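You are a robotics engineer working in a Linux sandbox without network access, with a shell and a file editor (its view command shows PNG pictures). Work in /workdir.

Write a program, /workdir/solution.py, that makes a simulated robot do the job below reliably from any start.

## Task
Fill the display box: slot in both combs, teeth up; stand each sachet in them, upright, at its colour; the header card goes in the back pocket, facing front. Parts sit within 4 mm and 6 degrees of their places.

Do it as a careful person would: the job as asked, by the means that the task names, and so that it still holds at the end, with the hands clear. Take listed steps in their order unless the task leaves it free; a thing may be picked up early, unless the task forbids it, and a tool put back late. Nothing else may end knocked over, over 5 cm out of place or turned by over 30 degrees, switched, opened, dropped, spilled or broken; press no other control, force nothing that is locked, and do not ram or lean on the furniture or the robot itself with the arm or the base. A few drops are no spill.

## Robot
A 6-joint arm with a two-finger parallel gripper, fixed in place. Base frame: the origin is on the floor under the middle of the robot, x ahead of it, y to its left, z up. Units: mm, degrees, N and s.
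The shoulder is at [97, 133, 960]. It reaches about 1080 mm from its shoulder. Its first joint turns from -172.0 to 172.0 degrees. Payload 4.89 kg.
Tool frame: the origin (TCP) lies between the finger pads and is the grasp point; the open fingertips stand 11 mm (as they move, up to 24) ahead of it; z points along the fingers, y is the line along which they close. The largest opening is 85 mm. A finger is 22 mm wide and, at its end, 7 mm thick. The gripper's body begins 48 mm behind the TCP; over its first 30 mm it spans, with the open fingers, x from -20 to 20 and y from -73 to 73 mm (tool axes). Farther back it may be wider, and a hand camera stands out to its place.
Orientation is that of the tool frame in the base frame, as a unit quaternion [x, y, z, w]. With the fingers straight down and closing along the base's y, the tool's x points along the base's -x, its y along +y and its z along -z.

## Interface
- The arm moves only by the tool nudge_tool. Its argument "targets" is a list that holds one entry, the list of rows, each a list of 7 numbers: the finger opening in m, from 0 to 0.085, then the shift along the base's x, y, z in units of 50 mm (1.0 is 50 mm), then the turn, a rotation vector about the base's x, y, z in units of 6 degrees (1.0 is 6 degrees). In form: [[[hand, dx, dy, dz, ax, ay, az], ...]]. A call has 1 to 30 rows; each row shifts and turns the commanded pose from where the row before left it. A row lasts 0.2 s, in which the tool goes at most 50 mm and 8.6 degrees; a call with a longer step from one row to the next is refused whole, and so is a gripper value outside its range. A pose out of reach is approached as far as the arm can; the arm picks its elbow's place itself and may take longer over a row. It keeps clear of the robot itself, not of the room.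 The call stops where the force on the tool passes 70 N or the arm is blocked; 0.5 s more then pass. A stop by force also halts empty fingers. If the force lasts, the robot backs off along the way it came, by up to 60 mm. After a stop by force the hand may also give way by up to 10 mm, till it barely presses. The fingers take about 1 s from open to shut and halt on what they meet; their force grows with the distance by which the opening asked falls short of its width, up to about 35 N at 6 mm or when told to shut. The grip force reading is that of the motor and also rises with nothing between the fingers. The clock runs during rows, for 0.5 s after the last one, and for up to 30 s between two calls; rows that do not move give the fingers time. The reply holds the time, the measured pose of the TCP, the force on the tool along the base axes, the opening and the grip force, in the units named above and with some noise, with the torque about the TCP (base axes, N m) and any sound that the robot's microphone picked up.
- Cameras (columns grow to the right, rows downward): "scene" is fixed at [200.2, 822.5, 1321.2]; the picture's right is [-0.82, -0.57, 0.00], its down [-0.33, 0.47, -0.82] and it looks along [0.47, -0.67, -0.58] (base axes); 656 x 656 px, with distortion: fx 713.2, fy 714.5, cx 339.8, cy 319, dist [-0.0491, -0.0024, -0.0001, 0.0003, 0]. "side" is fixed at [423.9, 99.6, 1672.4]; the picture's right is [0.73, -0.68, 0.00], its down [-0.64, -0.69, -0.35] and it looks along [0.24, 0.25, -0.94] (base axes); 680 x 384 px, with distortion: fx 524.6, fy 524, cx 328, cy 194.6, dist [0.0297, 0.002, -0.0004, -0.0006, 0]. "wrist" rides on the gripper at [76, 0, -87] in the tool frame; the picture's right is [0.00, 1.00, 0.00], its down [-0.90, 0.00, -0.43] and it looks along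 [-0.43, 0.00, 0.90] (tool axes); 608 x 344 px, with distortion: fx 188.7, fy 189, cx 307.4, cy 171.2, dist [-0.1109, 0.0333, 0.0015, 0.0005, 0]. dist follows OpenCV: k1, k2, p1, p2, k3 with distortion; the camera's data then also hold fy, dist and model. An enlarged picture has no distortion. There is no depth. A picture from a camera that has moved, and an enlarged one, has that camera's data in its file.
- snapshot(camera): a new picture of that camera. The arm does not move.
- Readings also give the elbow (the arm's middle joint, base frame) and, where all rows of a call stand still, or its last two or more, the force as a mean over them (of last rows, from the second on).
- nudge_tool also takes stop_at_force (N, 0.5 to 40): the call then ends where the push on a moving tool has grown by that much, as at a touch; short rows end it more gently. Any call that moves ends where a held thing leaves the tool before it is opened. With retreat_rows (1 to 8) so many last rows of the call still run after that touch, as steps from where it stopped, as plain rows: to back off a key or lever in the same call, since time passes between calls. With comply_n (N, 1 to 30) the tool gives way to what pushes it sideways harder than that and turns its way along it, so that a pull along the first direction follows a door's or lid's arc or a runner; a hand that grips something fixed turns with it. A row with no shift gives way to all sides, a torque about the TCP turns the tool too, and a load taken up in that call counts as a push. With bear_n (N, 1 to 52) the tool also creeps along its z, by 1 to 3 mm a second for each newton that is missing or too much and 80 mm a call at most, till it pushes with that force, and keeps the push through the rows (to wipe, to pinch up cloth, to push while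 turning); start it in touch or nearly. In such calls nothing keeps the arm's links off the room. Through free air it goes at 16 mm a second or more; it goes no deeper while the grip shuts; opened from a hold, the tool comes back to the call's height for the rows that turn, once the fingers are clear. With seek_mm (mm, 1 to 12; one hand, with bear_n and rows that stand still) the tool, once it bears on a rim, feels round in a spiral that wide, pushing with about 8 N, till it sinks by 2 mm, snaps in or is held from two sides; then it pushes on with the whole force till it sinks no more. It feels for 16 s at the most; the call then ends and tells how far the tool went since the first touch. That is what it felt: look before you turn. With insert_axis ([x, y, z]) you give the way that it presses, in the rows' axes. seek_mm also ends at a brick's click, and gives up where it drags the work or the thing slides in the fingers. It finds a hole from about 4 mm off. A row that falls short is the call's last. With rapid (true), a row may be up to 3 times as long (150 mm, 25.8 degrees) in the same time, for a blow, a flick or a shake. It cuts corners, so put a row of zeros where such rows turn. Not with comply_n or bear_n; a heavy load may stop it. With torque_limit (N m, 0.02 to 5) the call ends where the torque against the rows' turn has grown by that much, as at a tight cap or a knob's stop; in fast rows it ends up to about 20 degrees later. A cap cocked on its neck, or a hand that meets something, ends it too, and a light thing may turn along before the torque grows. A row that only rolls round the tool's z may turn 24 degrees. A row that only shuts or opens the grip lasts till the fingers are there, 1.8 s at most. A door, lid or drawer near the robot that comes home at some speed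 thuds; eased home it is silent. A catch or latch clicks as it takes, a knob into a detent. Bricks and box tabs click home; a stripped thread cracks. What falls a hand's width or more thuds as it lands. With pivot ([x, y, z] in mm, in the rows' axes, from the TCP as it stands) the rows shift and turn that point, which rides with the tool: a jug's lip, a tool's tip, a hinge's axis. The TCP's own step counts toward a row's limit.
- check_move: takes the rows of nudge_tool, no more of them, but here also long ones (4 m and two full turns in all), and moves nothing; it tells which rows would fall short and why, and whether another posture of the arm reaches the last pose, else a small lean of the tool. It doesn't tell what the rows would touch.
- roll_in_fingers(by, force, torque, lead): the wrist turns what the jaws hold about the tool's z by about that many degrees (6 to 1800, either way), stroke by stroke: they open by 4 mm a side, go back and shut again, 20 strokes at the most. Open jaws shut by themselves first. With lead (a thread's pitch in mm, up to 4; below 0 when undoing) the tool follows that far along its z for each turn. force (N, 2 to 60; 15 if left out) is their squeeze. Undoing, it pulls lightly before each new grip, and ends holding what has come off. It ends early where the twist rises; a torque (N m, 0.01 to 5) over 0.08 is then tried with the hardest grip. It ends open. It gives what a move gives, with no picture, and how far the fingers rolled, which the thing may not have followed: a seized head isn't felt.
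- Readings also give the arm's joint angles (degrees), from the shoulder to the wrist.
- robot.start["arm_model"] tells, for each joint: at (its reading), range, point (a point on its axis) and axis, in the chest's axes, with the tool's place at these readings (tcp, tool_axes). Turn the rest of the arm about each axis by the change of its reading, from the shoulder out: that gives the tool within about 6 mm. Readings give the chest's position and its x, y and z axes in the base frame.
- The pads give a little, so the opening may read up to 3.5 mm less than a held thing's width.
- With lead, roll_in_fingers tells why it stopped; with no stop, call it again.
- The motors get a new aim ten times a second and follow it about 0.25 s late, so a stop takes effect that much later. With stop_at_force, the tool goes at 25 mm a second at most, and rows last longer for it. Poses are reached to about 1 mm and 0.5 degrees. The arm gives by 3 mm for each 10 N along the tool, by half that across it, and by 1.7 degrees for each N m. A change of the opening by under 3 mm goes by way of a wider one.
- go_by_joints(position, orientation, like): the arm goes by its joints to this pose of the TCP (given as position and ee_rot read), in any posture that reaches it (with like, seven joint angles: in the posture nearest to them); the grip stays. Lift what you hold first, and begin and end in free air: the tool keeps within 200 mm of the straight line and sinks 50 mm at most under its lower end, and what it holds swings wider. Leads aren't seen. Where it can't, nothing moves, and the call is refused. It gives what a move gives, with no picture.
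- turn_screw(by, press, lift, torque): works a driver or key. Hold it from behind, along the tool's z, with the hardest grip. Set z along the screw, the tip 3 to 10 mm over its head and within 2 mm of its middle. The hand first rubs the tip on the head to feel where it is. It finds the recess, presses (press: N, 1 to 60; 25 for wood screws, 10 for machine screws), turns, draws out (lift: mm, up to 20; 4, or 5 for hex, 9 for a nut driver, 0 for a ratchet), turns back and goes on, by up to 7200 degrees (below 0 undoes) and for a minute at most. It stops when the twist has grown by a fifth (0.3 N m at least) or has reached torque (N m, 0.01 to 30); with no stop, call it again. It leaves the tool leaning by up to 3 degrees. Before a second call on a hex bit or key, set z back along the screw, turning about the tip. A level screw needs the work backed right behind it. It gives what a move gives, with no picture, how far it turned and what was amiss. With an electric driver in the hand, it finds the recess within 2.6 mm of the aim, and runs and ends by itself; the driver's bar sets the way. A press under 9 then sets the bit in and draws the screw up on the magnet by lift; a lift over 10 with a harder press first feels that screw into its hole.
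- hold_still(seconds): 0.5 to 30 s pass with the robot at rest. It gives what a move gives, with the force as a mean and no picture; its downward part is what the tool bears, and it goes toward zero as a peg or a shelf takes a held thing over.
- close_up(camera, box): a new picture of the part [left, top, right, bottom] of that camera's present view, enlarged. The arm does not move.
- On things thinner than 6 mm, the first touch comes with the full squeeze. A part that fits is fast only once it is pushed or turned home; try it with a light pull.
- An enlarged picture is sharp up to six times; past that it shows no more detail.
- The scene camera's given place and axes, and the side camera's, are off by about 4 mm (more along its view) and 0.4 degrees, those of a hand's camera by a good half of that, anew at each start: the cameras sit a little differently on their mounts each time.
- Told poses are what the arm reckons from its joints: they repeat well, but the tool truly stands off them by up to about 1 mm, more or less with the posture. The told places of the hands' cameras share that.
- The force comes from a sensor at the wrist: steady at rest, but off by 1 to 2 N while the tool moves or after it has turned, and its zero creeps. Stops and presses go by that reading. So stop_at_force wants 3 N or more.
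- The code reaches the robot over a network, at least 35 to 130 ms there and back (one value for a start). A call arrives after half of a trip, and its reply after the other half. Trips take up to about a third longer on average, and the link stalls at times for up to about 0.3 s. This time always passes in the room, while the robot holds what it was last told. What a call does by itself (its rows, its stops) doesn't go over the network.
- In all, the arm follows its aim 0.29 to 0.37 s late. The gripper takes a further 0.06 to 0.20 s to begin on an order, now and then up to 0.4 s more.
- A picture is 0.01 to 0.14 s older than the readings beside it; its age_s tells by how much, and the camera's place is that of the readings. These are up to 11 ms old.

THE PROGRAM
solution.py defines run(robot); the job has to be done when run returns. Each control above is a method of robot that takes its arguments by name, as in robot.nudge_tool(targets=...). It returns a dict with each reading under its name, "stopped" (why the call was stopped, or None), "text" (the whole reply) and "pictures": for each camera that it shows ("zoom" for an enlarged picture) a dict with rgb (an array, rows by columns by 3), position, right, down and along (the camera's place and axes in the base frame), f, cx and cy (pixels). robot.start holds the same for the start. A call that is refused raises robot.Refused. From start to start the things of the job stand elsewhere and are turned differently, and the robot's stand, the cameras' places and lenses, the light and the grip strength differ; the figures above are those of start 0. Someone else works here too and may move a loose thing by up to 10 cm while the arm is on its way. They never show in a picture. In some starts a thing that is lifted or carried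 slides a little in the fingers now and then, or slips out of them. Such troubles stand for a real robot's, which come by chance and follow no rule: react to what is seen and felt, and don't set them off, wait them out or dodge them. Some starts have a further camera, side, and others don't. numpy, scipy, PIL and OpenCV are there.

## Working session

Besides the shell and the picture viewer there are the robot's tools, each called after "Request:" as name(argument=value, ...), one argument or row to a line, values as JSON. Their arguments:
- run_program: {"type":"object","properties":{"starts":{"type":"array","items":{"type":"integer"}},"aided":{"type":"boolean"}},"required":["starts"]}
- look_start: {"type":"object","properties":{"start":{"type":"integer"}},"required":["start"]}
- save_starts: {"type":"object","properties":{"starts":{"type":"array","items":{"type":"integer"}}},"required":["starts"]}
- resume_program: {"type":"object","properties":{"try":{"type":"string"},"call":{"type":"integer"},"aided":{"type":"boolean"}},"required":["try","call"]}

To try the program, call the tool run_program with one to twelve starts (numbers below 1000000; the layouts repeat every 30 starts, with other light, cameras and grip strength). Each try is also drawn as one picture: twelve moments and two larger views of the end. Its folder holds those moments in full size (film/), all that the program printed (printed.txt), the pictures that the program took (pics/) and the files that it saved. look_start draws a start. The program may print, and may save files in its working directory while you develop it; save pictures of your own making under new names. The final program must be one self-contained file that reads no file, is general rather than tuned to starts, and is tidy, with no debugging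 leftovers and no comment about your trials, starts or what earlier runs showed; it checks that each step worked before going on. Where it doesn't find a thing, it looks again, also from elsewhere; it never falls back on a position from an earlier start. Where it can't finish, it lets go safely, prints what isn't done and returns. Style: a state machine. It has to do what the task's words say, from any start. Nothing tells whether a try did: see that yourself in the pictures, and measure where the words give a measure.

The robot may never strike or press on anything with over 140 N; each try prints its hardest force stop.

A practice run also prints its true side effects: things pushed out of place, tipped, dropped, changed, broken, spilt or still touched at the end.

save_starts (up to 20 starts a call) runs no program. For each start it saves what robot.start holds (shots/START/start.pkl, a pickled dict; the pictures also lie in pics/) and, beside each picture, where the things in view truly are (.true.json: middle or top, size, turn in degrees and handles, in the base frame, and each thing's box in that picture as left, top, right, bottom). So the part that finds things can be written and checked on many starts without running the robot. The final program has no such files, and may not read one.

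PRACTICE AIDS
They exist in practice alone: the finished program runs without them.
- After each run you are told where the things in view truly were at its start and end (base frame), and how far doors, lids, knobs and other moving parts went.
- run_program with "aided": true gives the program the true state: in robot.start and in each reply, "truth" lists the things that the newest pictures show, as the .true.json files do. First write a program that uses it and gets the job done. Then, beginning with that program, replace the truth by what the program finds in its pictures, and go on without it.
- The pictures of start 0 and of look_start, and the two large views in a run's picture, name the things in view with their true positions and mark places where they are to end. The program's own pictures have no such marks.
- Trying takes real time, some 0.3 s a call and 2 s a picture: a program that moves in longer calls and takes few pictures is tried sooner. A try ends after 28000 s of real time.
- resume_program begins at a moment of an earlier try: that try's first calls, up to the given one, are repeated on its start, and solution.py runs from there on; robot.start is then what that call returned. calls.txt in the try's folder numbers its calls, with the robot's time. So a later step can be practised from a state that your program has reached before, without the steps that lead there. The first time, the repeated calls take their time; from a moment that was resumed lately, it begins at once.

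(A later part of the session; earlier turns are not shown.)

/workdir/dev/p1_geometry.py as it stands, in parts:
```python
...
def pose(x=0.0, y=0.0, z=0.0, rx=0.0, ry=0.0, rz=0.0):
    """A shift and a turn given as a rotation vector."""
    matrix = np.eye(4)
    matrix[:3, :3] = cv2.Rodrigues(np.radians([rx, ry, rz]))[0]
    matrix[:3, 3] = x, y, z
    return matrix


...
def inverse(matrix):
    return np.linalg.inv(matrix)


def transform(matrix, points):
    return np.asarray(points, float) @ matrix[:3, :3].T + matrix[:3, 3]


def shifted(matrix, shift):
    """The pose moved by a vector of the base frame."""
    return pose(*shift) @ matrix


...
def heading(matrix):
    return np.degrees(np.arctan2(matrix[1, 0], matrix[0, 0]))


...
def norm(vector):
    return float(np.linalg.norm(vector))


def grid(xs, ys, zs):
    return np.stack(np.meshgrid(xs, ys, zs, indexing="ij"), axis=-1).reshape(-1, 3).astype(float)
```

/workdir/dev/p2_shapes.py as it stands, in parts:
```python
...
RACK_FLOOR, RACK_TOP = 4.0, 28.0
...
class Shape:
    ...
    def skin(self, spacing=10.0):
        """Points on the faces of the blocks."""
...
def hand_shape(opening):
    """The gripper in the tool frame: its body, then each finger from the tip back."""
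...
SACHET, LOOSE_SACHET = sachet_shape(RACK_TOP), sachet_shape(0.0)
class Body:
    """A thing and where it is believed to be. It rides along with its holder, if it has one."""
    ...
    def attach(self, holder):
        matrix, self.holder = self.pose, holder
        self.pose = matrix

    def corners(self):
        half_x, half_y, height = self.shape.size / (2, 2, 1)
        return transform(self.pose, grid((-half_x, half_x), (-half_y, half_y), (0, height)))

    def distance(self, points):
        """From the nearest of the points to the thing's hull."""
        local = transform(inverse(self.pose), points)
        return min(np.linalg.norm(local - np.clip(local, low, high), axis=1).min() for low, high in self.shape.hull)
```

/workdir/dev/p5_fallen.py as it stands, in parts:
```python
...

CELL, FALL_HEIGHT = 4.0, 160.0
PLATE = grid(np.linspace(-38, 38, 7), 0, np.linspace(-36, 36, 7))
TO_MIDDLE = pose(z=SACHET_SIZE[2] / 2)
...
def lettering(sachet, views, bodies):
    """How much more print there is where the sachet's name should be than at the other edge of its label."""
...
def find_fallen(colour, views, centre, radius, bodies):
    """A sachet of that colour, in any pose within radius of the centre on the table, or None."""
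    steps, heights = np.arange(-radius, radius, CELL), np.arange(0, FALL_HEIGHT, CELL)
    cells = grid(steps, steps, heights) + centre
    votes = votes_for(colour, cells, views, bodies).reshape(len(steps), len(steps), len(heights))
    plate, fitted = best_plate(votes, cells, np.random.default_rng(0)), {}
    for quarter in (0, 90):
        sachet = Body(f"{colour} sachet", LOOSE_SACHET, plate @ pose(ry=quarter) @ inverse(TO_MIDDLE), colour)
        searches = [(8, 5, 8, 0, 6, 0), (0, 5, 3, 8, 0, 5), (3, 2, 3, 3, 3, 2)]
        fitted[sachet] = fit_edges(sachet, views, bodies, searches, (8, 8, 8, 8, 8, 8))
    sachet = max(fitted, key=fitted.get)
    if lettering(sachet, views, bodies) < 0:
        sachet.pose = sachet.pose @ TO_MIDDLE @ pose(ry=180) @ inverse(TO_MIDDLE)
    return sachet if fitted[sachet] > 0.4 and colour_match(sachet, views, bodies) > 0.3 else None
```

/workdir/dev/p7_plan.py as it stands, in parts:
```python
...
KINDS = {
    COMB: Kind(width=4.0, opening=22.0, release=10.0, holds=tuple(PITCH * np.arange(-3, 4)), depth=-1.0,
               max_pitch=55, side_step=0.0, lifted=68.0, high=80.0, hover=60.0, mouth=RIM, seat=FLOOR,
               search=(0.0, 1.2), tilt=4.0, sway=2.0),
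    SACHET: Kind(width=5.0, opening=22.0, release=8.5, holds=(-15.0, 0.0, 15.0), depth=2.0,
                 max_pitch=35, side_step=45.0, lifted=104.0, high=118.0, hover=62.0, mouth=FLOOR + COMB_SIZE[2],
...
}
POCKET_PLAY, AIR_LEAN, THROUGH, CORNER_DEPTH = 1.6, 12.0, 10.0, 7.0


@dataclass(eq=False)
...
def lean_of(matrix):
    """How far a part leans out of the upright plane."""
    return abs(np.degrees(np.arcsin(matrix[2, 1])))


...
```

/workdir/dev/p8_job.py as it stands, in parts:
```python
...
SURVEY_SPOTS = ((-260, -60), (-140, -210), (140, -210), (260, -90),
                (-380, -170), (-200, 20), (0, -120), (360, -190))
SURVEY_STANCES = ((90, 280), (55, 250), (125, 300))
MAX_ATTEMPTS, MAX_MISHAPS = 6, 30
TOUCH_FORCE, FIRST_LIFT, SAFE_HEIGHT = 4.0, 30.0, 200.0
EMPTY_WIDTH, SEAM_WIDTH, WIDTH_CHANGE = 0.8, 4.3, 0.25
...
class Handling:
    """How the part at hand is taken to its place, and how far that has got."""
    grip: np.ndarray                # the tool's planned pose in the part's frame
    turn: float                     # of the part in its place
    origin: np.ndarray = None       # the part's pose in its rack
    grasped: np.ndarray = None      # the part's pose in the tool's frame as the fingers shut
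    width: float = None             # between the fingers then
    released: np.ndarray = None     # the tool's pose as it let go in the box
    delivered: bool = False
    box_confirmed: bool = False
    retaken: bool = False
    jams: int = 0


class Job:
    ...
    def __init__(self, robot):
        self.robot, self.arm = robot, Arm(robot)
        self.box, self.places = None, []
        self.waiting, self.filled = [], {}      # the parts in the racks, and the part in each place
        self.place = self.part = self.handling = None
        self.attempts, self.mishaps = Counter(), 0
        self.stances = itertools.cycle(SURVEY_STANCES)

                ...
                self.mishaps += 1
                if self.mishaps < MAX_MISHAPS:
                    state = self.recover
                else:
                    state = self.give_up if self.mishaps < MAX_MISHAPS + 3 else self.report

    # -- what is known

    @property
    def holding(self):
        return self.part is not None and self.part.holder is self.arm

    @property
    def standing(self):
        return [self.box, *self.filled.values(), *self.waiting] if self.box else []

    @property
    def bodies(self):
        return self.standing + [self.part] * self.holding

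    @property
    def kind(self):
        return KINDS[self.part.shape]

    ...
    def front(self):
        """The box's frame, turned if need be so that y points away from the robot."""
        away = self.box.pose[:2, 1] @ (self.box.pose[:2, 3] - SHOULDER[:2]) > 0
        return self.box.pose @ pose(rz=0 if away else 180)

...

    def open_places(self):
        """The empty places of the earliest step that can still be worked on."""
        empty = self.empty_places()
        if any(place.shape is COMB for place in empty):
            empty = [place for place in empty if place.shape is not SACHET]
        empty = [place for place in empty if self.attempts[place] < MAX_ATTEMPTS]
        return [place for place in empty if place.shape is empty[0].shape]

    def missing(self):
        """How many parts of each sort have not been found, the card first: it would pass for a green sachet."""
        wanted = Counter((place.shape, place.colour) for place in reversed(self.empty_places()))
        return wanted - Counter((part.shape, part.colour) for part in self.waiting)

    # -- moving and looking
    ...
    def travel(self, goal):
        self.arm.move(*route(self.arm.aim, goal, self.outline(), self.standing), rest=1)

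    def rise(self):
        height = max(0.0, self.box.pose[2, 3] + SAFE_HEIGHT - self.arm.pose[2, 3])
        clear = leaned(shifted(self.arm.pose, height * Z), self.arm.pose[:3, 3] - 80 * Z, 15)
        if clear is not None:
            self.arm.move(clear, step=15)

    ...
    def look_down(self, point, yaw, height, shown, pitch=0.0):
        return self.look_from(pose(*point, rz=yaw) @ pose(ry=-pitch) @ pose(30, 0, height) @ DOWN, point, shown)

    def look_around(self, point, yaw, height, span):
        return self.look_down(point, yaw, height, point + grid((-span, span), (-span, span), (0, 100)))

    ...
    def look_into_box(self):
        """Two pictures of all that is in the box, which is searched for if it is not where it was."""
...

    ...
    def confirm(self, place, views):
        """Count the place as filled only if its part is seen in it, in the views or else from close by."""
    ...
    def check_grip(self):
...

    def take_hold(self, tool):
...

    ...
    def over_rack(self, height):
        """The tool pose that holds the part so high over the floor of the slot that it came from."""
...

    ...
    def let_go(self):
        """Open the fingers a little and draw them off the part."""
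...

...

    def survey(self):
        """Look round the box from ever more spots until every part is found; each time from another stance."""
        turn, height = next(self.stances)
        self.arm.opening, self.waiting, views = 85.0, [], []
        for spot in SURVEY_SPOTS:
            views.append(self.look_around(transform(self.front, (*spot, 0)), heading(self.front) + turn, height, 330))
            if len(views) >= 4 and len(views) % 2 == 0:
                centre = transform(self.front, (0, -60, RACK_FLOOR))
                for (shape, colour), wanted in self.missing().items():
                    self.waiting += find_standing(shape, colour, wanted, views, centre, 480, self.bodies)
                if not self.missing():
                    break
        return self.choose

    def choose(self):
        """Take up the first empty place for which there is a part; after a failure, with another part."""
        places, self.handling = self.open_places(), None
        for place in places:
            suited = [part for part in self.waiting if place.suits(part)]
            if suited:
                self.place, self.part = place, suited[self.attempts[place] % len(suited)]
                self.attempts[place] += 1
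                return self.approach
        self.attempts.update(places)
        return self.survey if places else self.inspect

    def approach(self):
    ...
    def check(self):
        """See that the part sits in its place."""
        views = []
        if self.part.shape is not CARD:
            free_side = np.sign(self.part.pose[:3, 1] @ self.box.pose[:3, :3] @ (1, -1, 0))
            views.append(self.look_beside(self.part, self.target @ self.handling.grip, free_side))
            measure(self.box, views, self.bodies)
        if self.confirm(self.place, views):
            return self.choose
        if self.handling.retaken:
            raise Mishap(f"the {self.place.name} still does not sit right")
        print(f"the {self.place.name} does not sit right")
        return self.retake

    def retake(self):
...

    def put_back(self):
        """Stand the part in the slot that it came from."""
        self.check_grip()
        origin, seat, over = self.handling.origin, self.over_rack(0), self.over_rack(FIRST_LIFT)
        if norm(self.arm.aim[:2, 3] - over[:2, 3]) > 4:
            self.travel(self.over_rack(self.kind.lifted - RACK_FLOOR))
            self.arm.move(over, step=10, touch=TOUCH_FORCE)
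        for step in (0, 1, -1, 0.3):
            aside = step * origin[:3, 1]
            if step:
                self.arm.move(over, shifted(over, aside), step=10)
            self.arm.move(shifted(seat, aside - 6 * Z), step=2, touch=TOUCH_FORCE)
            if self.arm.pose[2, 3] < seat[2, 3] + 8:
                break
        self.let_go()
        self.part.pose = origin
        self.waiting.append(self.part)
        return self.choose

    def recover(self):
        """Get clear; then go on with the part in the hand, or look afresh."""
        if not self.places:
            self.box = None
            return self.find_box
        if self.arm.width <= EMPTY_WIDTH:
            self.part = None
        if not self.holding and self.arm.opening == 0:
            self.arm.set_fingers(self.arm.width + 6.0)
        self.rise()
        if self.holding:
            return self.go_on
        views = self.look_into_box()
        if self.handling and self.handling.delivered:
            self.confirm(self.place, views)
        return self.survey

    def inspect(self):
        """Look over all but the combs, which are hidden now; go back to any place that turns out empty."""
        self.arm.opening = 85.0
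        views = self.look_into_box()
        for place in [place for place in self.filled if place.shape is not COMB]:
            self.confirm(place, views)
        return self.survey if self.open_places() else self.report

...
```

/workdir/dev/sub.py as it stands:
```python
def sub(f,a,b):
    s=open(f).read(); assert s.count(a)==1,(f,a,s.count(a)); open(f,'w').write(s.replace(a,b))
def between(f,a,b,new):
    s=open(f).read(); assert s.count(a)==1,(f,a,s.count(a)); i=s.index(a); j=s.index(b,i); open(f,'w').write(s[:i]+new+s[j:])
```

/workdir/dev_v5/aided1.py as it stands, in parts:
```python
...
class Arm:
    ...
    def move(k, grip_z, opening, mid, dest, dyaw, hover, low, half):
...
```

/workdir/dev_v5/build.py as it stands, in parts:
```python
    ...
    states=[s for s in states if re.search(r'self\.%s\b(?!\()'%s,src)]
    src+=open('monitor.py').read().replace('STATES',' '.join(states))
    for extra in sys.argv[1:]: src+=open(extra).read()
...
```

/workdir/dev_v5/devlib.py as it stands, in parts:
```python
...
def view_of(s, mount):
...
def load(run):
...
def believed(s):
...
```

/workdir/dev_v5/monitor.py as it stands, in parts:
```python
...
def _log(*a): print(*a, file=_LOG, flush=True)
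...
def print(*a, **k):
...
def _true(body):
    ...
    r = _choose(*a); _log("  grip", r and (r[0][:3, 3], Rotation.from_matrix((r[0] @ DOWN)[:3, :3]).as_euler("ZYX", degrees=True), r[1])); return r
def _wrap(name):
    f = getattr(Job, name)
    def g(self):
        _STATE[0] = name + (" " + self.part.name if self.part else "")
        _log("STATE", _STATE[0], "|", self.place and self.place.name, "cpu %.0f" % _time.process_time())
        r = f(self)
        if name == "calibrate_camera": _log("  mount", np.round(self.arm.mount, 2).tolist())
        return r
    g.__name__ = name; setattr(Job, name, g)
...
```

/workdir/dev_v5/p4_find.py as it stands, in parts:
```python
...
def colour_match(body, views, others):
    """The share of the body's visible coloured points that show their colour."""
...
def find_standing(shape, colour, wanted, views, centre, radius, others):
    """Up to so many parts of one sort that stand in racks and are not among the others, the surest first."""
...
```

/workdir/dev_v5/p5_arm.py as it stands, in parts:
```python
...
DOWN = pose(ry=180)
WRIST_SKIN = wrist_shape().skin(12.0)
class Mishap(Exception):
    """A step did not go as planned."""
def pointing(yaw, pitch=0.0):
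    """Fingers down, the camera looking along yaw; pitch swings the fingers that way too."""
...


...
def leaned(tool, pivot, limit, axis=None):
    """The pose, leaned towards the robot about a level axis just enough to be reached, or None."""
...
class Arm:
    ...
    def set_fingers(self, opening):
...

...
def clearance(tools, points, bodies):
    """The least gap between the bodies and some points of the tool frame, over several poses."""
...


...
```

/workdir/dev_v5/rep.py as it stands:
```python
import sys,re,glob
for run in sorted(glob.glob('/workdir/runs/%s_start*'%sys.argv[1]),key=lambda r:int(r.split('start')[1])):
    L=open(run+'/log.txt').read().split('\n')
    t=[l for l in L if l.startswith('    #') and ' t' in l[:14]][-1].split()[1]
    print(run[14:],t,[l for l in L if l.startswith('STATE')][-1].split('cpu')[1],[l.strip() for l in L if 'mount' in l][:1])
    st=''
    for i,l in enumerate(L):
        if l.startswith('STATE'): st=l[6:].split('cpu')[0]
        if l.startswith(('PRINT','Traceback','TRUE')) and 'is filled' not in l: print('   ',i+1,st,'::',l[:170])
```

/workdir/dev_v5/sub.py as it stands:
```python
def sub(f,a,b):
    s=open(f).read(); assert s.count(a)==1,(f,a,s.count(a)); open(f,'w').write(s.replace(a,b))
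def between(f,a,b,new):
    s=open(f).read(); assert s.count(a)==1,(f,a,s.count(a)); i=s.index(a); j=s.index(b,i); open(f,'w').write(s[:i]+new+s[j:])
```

```bash
cd /workdir/dev; cat > e1.py <<'EOF'
from sub import *
open('p7_plan.py','a').write('''

def pinches():
    """Grips on a sachet's faces, near its upper edge, that have the pads on it and the palm off it."""
    half_x, _, top = SACHET.size / (2, 2, 1)
    spots = [(x, top - 2) for x in np.linspace(-45, 45, 7)] + [*itertools.product((2 - half_x, half_x - 2), (45, 57, 69))]
    pads, palm = grid((-10, 0, 10), 0, (4, 13, 22)), grid((-10, 0, 10), 0, (-18, -30))
    for (x, z), pitch, side in itertools.product(spots, np.arange(-60, 61, 15), (0, 180)):
        grip = pose(x, 0, z) @ pointing(side, pitch)
        on = [np.all(np.abs(transform(inverse(TO_MIDDLE) @ grip, points)) <= SACHET.size / 2, axis=1).mean()
              for points in (pads, palm)]
        if on[0] > 0.85 and on[1] == 0:
            yield grip, pitch


def choose_pinch(sachet, slot, bodies):
    """The grip, the opening and the pose in the slot with which a fallen sachet is best stood there, or None."""
    others, options = [body for body in bodies if body is not sachet], []
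    rack_top = slot[2, 3] - RACK_FLOOR + RACK_TOP
    for (grip, pitch), turn, opening in itertools.product(pinches(), (0, 180), PINCH_OPENINGS):
        grasp, foot = sachet.pose @ grip, slot @ pose(rz=turn)
        tools = [grasp, grasp @ pose(z=-BACK_OFF / 2), grasp @ pose(z=-BACK_OFF), shifted(grasp, BACK_OFF * Z)]
        tools += [holding(foot, height, grip, 0) for height in (0, KINDS[SACHET].lifted)]
        tilt = np.degrees(np.arccos(-grasp[2, 2]))
        if tilt > MAX_TILT or any(tool is None or leaned(tool, tool[:3, 3], 0) is None for tool in tools):
            continue
        points = np.r_[WRIST_SKIN, hand_shape(opening).skin(7.0)]
        gap = min(clearance(tools[:3] + tools[4:5], points, others),
                  *(transform(tool, points)[:, 2].min() - rack_top for tool in (grasp, tools[4])))
        if gap > 0:
            cost = tilt / 15 + abs(pitch) / 30 + abs(grip[0, 3]) / 40 + 40 / opening - min(gap, 5.0)
            options.append((cost, grip, opening, foot))
    return min(options, key=lambda option: option[0])[1:] if options else None
''')
sub('p7_plan.py','POCKET_PLAY, AIR_LEAN, THROUGH, CORNER_DEPTH = 1.6, 12.0, 10.0, 7.0\n','POCKET_PLAY, AIR_LEAN, THROUGH, CORNER_DEPTH = 1.6, 12.0, 10.0, 7.0\nPINCH_OPENINGS, BACK_OFF, MAX_TILT = (22.0, 15.0, 10.0), 45.0, 65.0\n')
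f='p8_job.py'
sub(f,'''MAX_ATTEMPTS, MAX_MISHAPS''','''SEEK_SPOTS, SEEK_RADIUS = ((-130, -20), (0, -130), (130, -20), (0, 70)), 160.0
MAX_ATTEMPTS, MAX_MISHAPS''')
sub(f,'''        self.place = self.part = self.handling = None
''','''        self.fallen = []
        self.place = self.part = self.handling = None
''')
sub(f,'*self.filled.values(), *self.waiting]','*self.filled.values(), *self.waiting, *self.fallen]')
sub(f,'''    @property
    def standing(self):''','''    @property
    def lost(self):
        """Whether the part at hand has been lifted and is now neither held nor seen anywhere."""
        lifted = self.handling is not None and self.handling.origin is not None
        return lifted and self.part not in self.bodies and self.place not in self.filled

    @property
    def standing(self):''')
sub(f,'''        if self.handling.retaken:
            raise Mishap(f"the {self.place.name} still does not sit right")
        print(f"the {self.place.name} does not sit right")
        return self.retake
''','''        print(f"the {self.place.name} does not sit right")
        return self.seek if self.part.shape is SACHET or self.handling.retaken else self.retake
''')
between(f,'    def put_back(self):','    def inspect(self):','''    def put_back(self):
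        """Stand the part in the slot that it came from."""
        self.check_grip()
        seat, over = self.over_rack(0), self.over_rack(FIRST_LIFT)
        if norm(self.arm.aim[:2, 3] - over[:2, 3]) > 4:
            self.travel(self.over_rack(self.kind.lifted - RACK_FLOOR))
            self.arm.move(over, step=10, touch=TOUCH_FORCE)
        for step in (0, 1, -1, 0.3):
            aside = step * self.handling.origin[:3, 1]
            if step:
                self.arm.move(shifted(self.arm.aim, 8 * Z), step=4)
                self.arm.move(shifted(seat, aside + (self.arm.aim - seat)[2, 3] * Z), touch=TOUCH_FORCE)
            self.arm.move(shifted(seat, aside - 6 * Z), step=2, touch=TOUCH_FORCE)
            if self.arm.pose[2, 3] < seat[2, 3] + 8:
                break
        self.let_go()
        self.handling.delivered = False
        return self.seek

    def recover(self):
        """Get clear; then go on with the part in the hand, seek it if it is lost, or look afresh."""
        if not self.places:
            self.box = None
            return self.find_box
        if self.holding and self.arm.width <= EMPTY_WIDTH:
            self.part.attach(None)
        if not self.holding and self.arm.opening == 0:
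            self.arm.set_fingers(self.arm.width + 6.0)
        self.rise()
        if self.holding:
            return self.go_on
        if self.part in self.fallen:
            self.fallen.remove(self.part)
        if self.lost and self.handling.searches < MAX_SEARCHES:
            return self.seek
        self.look_into_box()
        return self.survey

    def seek(self):
        """Look round the spot where the part was last known: it may stand in its place or a rack, or lie askew."""
        self.handling.searches += 1
        self.rise()
        self.arm.opening = 85.0
        shape, colour, spot = self.part.shape, self.part.colour, np.r_[self.part.pose[:2, 3], self.box.pose[2, 3]]
        views = self.look_into_box()
        if self.handling.delivered and self.confirm(self.place, views):
            return self.choose
        shown = spot + grid((-SEEK_RADIUS, SEEK_RADIUS), (-SEEK_RADIUS, SEEK_RADIUS), (0, 100))
        views = [self.look_down(spot + self.front[:3, :2] @ offset, heading(self.front) + 90, 220, shown)
                 for offset in SEEK_SPOTS]
        found = find_standing(shape, colour, 1, views, spot + RACK_FLOOR * Z, SEEK_RADIUS, self.bodies)
        if found:
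            self.waiting += found
            return self.choose
        fallen = shape is SACHET and find_fallen(colour, views, spot, SEEK_RADIUS, self.bodies)
        if not fallen:
            return self.survey
        self.part = fallen
        self.fallen.append(fallen)
        return self.retrieve if self.handling.searches < MAX_SEARCHES else self.choose

    def retrieve(self):
        """Pinch a fallen sachet where the fingers have room, and draw it out along its plane."""
        plan = choose_pinch(self.part, self.handling.origin, self.bodies)
        if plan is None:
            print(f"the fingers have no way to the fallen {self.part.name}")
            return self.choose
        grip, self.arm.opening, self.handling.origin = plan
        grasp, normal = self.part.pose @ grip, self.part.pose[:3, 1]
        self.travel(grasp @ pose(z=-BACK_OFF))
        self.take_hold(grasp)
        self.fallen.remove(self.part)
        self.part.holder, self.part.local = self.arm, inverse(grip)
        uphill = Z - normal[2] * normal
        self.arm.move(shifted(self.arm.aim, BACK_OFF * uphill / norm(uphill)), step=8)
        self.check_grip()
        self.travel(self.over_rack(self.kind.lifted - RACK_FLOOR))
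        self.arm.move(self.over_rack(FIRST_LIFT), step=10, touch=TOUCH_FORCE)
        return self.put_back

''')
sub(f,'    jams: int = 0\n','    jams: int = 0\n    searches: int = 0\n')
sub(f,'MAX_ATTEMPTS, MAX_MISHAPS = 6, 30','MAX_ATTEMPTS, MAX_SEARCHES, MAX_MISHAPS = 6, 5, 30')
sub('p5_fallen.py','''    sachet = max(fitted, key=fitted.get)
    if lettering(sachet, views, bodies) < 0:
        sachet.pose = sachet.pose @ TO_MIDDLE @ pose(ry=180) @ inverse(TO_MIDDLE)
    return sachet if fitted[sachet] > 0.4 and colour_match(sachet, views, bodies) > 0.3 else None''','''    sachet = max(fitted, key=fitted.get)
    if lettering(sachet, views, bodies) + UPRIGHT_BIAS * sachet.pose[2, 2] < 0:
        sachet.pose = sachet.pose @ TO_MIDDLE @ pose(ry=180) @ inverse(TO_MIDDLE)
    sachet.shape = SACHET
    return sachet if fitted[sachet] > 0.4 and colour_match(sachet, views, bodies) > 0.3 else None''')
sub('p5_fallen.py','CELL, FALL_HEIGHT = 4.0, 160.0','CELL, FALL_HEIGHT, UPRIGHT_BIAS = 5.0, 160.0, 0.05')
EOF
python3 e1.py; cat > t36.py <<'EOF'
from devlib import *
# offline: find_fallen on the survey views after injected drops of run 026
run=sys.argv[1]; S=load(run)
for i,s in enumerate(S): print(i,s['tag'],s['cam'],end=' | ')
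EOF
python3 t36.py 026_start120 | cut -c1-2500; grep -n -E "FALLEN|dropped" ../runs/026_start120/log.txt | cut -c1-160
```

```text
0 find_box wrist | 1 calibrate_camera wrist | 2 calibrate_camera wrist | 3 calibrate_camera wrist | 4 calibrate_camera wrist | 5 calibrate_camera wrist | 6 survey wrist | 7 survey wrist | 8 survey wrist | 9 survey wrist | 10 approach comb wrist | 11 lift comb wrist | 12 lift comb wrist | 13 carry comb wrist | 14 carry comb wrist | 15 insert comb wrist | 16 insert comb wrist | 17 check comb wrist | 18 approach comb wrist | 19 lift comb wrist | 20 lift comb wrist | 21 carry comb wrist | 22 carry comb wrist | 23 insert comb wrist | 24 insert comb wrist | 25 check comb wrist | 26 approach green sachet wrist | 27 recover green sachet wrist | 28 recover green sachet wrist | 29 recover green sachet wrist | 30 survey wrist | 31 survey wrist | 32 survey wrist | 33 survey wrist | 34 approach green sachet wrist | 35 carry green sachet wrist | 36 insert green sachet wrist | 37 check green sachet wrist | 38 approach green sachet wrist | 39 carry green sachet wrist | 40 insert green sachet wrist | 41 insert green sachet wrist | 42 insert green sachet wrist | 43 insert green sachet wrist | 44 insert green sachet wrist | 45 insert green sachet wrist | 46 approach green sachet wrist | 47 carry green sachet wrist | 48 insert green sachet wrist | 49 insert green sachet wrist | 50 insert green sachet wrist | 51 insert green sachet wrist | 52 insert green sachet wrist | 53 insert green sachet wrist | 54 approach green sachet wrist | 55 approach green sachet wrist | 56 recover green sachet wrist | 57 recover green sachet wrist | 58 recover green sachet wrist | 59 survey green sachet wrist | 60 survey green sachet wrist | 61 survey green sachet wrist | 62 survey green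 sachet wrist | 63 survey green sachet wrist | 64 survey green sachet wrist | 65 approach green sachet wrist | 66 recover green sachet wrist | 67 recover green sachet wrist | 68 recover green sachet wrist | 69 survey wrist | 70 survey wrist | 71 survey wrist | 72 survey wrist | 73 survey wrist | 74 survey wrist | 75 survey wrist | 76 survey wrist | 77 approach yellow sachet wrist | 78 carry yellow sachet wrist | 79 insert yellow sachet wrist | 80 insert yellow sachet wrist | 81 insert yellow sachet wrist | 82 insert yellow sachet wrist | 83 insert yellow sachet wrist | 84 insert yellow sachet wrist | 85 approach yellow sachet wrist | 86 carry yellow sachet wrist | 87 insert yellow sachet wrist | 88 insert yellow sachet wrist | 89 insert yellow sachet wrist | 90 insert yellow sachet wrist | 91 insert yellow sachet wr
205:PRINT dropped at row 6 of 10
208:FALLEN {'name': 'mint sachet', 'centre': [673.0, 367.0, 769.0], 'size': [115.0, 5.0, 80.0], 'yaw': 45.0, 'tilt': 90, 'foot_top_z': [765.0, 772.0]}
584:PRINT dropped at row 3 of 11
587:FALLEN {'name': 'mint sachet', 'centre': [675.0, 366.0, 769.0], 'size': [115.0, 5.0, 80.0], 'yaw': 45.0, 'tilt': 90, 'foot_top_z': [765.0, 772.0]}
588:FALLEN {'name': 'mint sachet', 'centre': [783.0, 217.0, 738.0], 'size': [115.0, 5.0, 80.0], 'yaw': 45.0, 'tilt': 116, 'foot_top_z': [718.0, 759.0]}
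857:PRINT dropped at row 0 of 9
860:FALLEN {'name': 'mint sachet', 'centre': [675.0, 366.0, 769.0], 'size': [115.0, 5.0, 80.0], 'yaw': 45.0, 'tilt': 90, 'foot_top_z': [765.0, 772.0]}
861:FALLEN {'name': 'mint sachet', 'centre': [783.0, 217.0, 738.0], 'size': [115.0, 5.0, 80.0], 'yaw': 45.0, 'tilt': 116, 'foot_top_z': [718.0, 758.0]}
1068:PRINT dropped at row 5 of 7
1071:FALLEN {'name': 'mint sachet', 'centre': [674.0, 366.0, 769.0], 'size': [115.0, 5.0, 80.0], 'yaw': 45.0, 'tilt': 90, 'foot_top_z': [765.0, 772.0]}
1072:FALLEN {'name': 'mint sachet', 'centre': [783.0, 217.0, 738.0], 'size': [115.0, 5.0, 80.0], 'yaw': 45.0, 'tilt': 116, 'foot_top_z': [718.0, 758.0]}
1073:FALLEN {'name': 'hibiscus sachet', 'centre': [740.0, 322.0, 795.0], 'size': [115.0, 5.0, 80.0], 'yaw': 46.0, 'tilt': 47, 'foot_top_z': [765.0, 824.0]}
1237:PRINT dropped at row 6 of 10
1240:FALLEN {'name': 'mint sachet', 'centre': [669.0, 372.0, 769.0], 'size': [115.0, 5.0, 80.0], 'yaw': 44.0, 'tilt': 90, 'foot_top_z': [765.0, 772.0]}
1241:FALLEN {'name': 'mint sachet', 'centre': [783.0, 217.0, 738.0], 'size': [115.0, 5.0, 80.0], 'yaw': 45.0, 'tilt': 116, 'foot_top_z': [718.0, 758.0]}
1242:FALLEN {'name': 'hibiscus sachet', 'centre': [729.0, 329.0, 794.0], 'size': [115.0, 5.0, 80.0], 'yaw': 44.0, 'tilt': 39, 'foot_top_z': [757.0, 831.0]}
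1243:FALLEN {'name': 'hibiscus sachet', 'centre': [690.0, 371.0, 798.0], 'size': [115.0, 5.0, 80.0], 'yaw': 41.0, 'tilt': 49, 'foot_top_z': [770.0, 827.0]}
1244:FALLEN {'name': 'hibiscus sachet', 'centre': [688.0, 377.0, 774.0], 'size': [115.0, 5.0, 80.0], 'yaw': 46.0, 'tilt': 90, 'foot_top_z': [770.0, 777.0]}
```

```bash
cd /workdir/dev; cat > e2.py <<'EOF'
from sub import *
f='p7_plan.py'
between(f,'def choose_pinch(','    return min(options, key=lambda option: option[0])[1:]','''def choose_pinch(sachet, slot, bodies):
    """The grip, the opening and the pose in the slot with which a fallen sachet is best stood there, or None."""
    others, options = [body for body in bodies if body is not sachet], []
    rack_top = slot[2, 3] - RACK_FLOOR + RACK_TOP
    hands = {opening: np.r_[WRIST_SKIN, hand_shape(opening).skin(7.0)] for opening in PINCH_OPENINGS}
    for (grip, pitch), turn in itertools.product(pinches(), (0, 180)):
        grasp, foot = sachet.pose @ grip, slot @ pose(rz=turn)
        tools = [foot @ grip, grasp, grasp @ pose(z=-BACK_OFF / 2), grasp @ pose(z=-BACK_OFF)]
        raised = [shifted(tool, 2 * BACK_OFF * Z) for tool in tools[:2]]
        tilt = np.degrees(np.arccos(-grasp[2, 2]))
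        if tilt > MAX_TILT or any(leaned(tool, tool[:3, 3], 0) is None for tool in tools + raised):
            continue
        for opening, points in hands.items():
            gap = min(clearance(tools, points, others), *(transform(tool, points)[:, 2].min() - rack_top for tool in tools))
            if gap > 0:
                cost = tilt / 15 + abs(pitch) / 30 + abs(grip[0, 3]) / 40 + 40 / opening - min(gap, 5.0)
                options.append((cost, grip, opening, foot))
''')
sub(f,'45.0, 65.0','45.0, 58.0')
f='p8_job.py'
sub(f,' and self.part not in self.bodies and self.place not in self.filled',' and self.part not in self.bodies')
sub(f,'''        empty = [place for place in empty if self.attempts[place] < MAX_ATTEMPTS]
''','''        empty = [place for place in empty if self.attempts[place] < MAX_ATTEMPTS and not self.blocked(place)]
''')
sub(f,'''    def open_places(self):''','''    def blocked(self, place):
        """Whether a fallen sachet lies in the way into the place."""
        points = transform(self.box.pose @ place.local, place.shape.skin())
        return any(body.distance(np.r_[points, points + 80 * Z]) < 8 for body in self.fallen)

    def open_places(self):''')
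sub(f,'for part in self.waiting)\n','for part in self.waiting + self.fallen)\n')
between(f,'    def survey(self):','    def choose(self):','''    def survey(self):
        """Look round the box from ever more spots, and then from other stances, until every part is found."""
        self.arm.opening, self.waiting = 85.0, []
        centre = transform(self.front, (0, -60, RACK_FLOOR))
        for turn, height in itertools.islice(self.stances, len(SURVEY_STANCES)):
            views = []
            for spot in SURVEY_SPOTS:
                views.append(self.look_around(transform(self.front, (*spot, 0)), heading(self.front) + turn, height, 330))
                if len(views) >= 4 and len(views) % 2 == 0:
                    for (shape, colour), wanted in self.missing().items():
                        self.waiting += find_standing(shape, colour, wanted, views, centre, 480, self.bodies)
                    if not self.missing():
                        return self.choose
        return self.choose

''')
sub(f,'''        self.attempts.update(places)
        return self.survey if places else self.inspect
''','''        self.attempts.update(places * MAX_ATTEMPTS)
        return self.choose if places else self.inspect
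''')
s=open('monitor.py').read()
s=s.replace('def _wrap(name):','''_ff = find_fallen
def find_fallen(colour, views, centre, radius, bodies):
    t = _time.process_time(); b = _ff(colour, views, centre, radius, bodies)
    if b: _log("PRINT found", transform(b.pose, (0, 0, 40)), "yaw %.0f tilt %.0f lean %.0f z %s" % (heading(b.pose) % 180, np.degrees(np.arccos(b.pose[2, 2])), lean_of(b.pose), np.round([b.corners()[:, 2].min(), b.corners()[:, 2].max()])), _true(b), "cpu %.0f" % (_time.process_time() - t))
    else: _log("PRINT found nothing")
    _SHOTS[-1]["seek"] = (colour, centre, b and b.pose)
    return b
_cp = choose_pinch
def choose_pinch(*a):
    t = _time.process_time(); r = _cp(*a); _log("  pinch", r and (r[0][:3, 3], Rotation.from_matrix((r[0] @ DOWN)[:3, :3]).as_euler("ZYX", degrees=True), r[1]), "cpu %.0f" % (_time.process_time() - t)); return r
def _wrap(name):''')
open('monitor.py','w').write(s)
EOF
python3 e2.py; sed -i 's/l.startswith((.PRINT.,.Traceback.,.TRUE.))/l.startswith(("PRINT","Traceback","TRUE","FALLEN"))/' rep.py
cat > t36.py <<'EOF'
from devlib import *
S=load('026_start120'); I=[27,28,29,30,31]; V=[view_of(S[i],S[i]['mount']) for i in I]; Bs=believed(S[29])
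t=time.time(); b=find_fallen('green',V,np.array([700,350,720.]),160,Bs); print(time.time()-t, b and transform(b.pose,(0,0,40)), b and b.pose)
print(len(list(pinches())))
s=Body('s',SACHET,Bs[0].pose@pose(0,-4,30,rz=90)@pose(ry=20),'green'); slot=believed(S[26])[-1].pose
slot=[x for x in believed(S[26]) if x.colour=='green'][0]; Bs=[x for x in believed(S[26]) if norm(x.pose-slot.pose)>1]
t=time.time(); print(choose_pinch(s,slot.pose,Bs),time.time()-t)
EOF
python3 t36.py; python3 build.py x_drop.py
```

```text
10.405698776245117 None None
110
(array([[-0.97,  0.  ,  0.26,  0.  ],
       [ 0.  ,  1.  ,  0.  ,  0.  ],
       [-0.26,  0.  , -0.97, 78.  ],
       [ 0.  ,  0.  ,  0.  ,  1.  ]]), 15.0, array([[  0.69,  -0.73,  -0.02, 793.7 ],
       [  0.73,   0.69,   0.02, 173.77],
       [ -0.  ,  -0.02,   1.  , 724.23],
       [  0.  ,   0.  ,   0.  ,   1.  ]])) 0.9374477863311768
1774 lines
```

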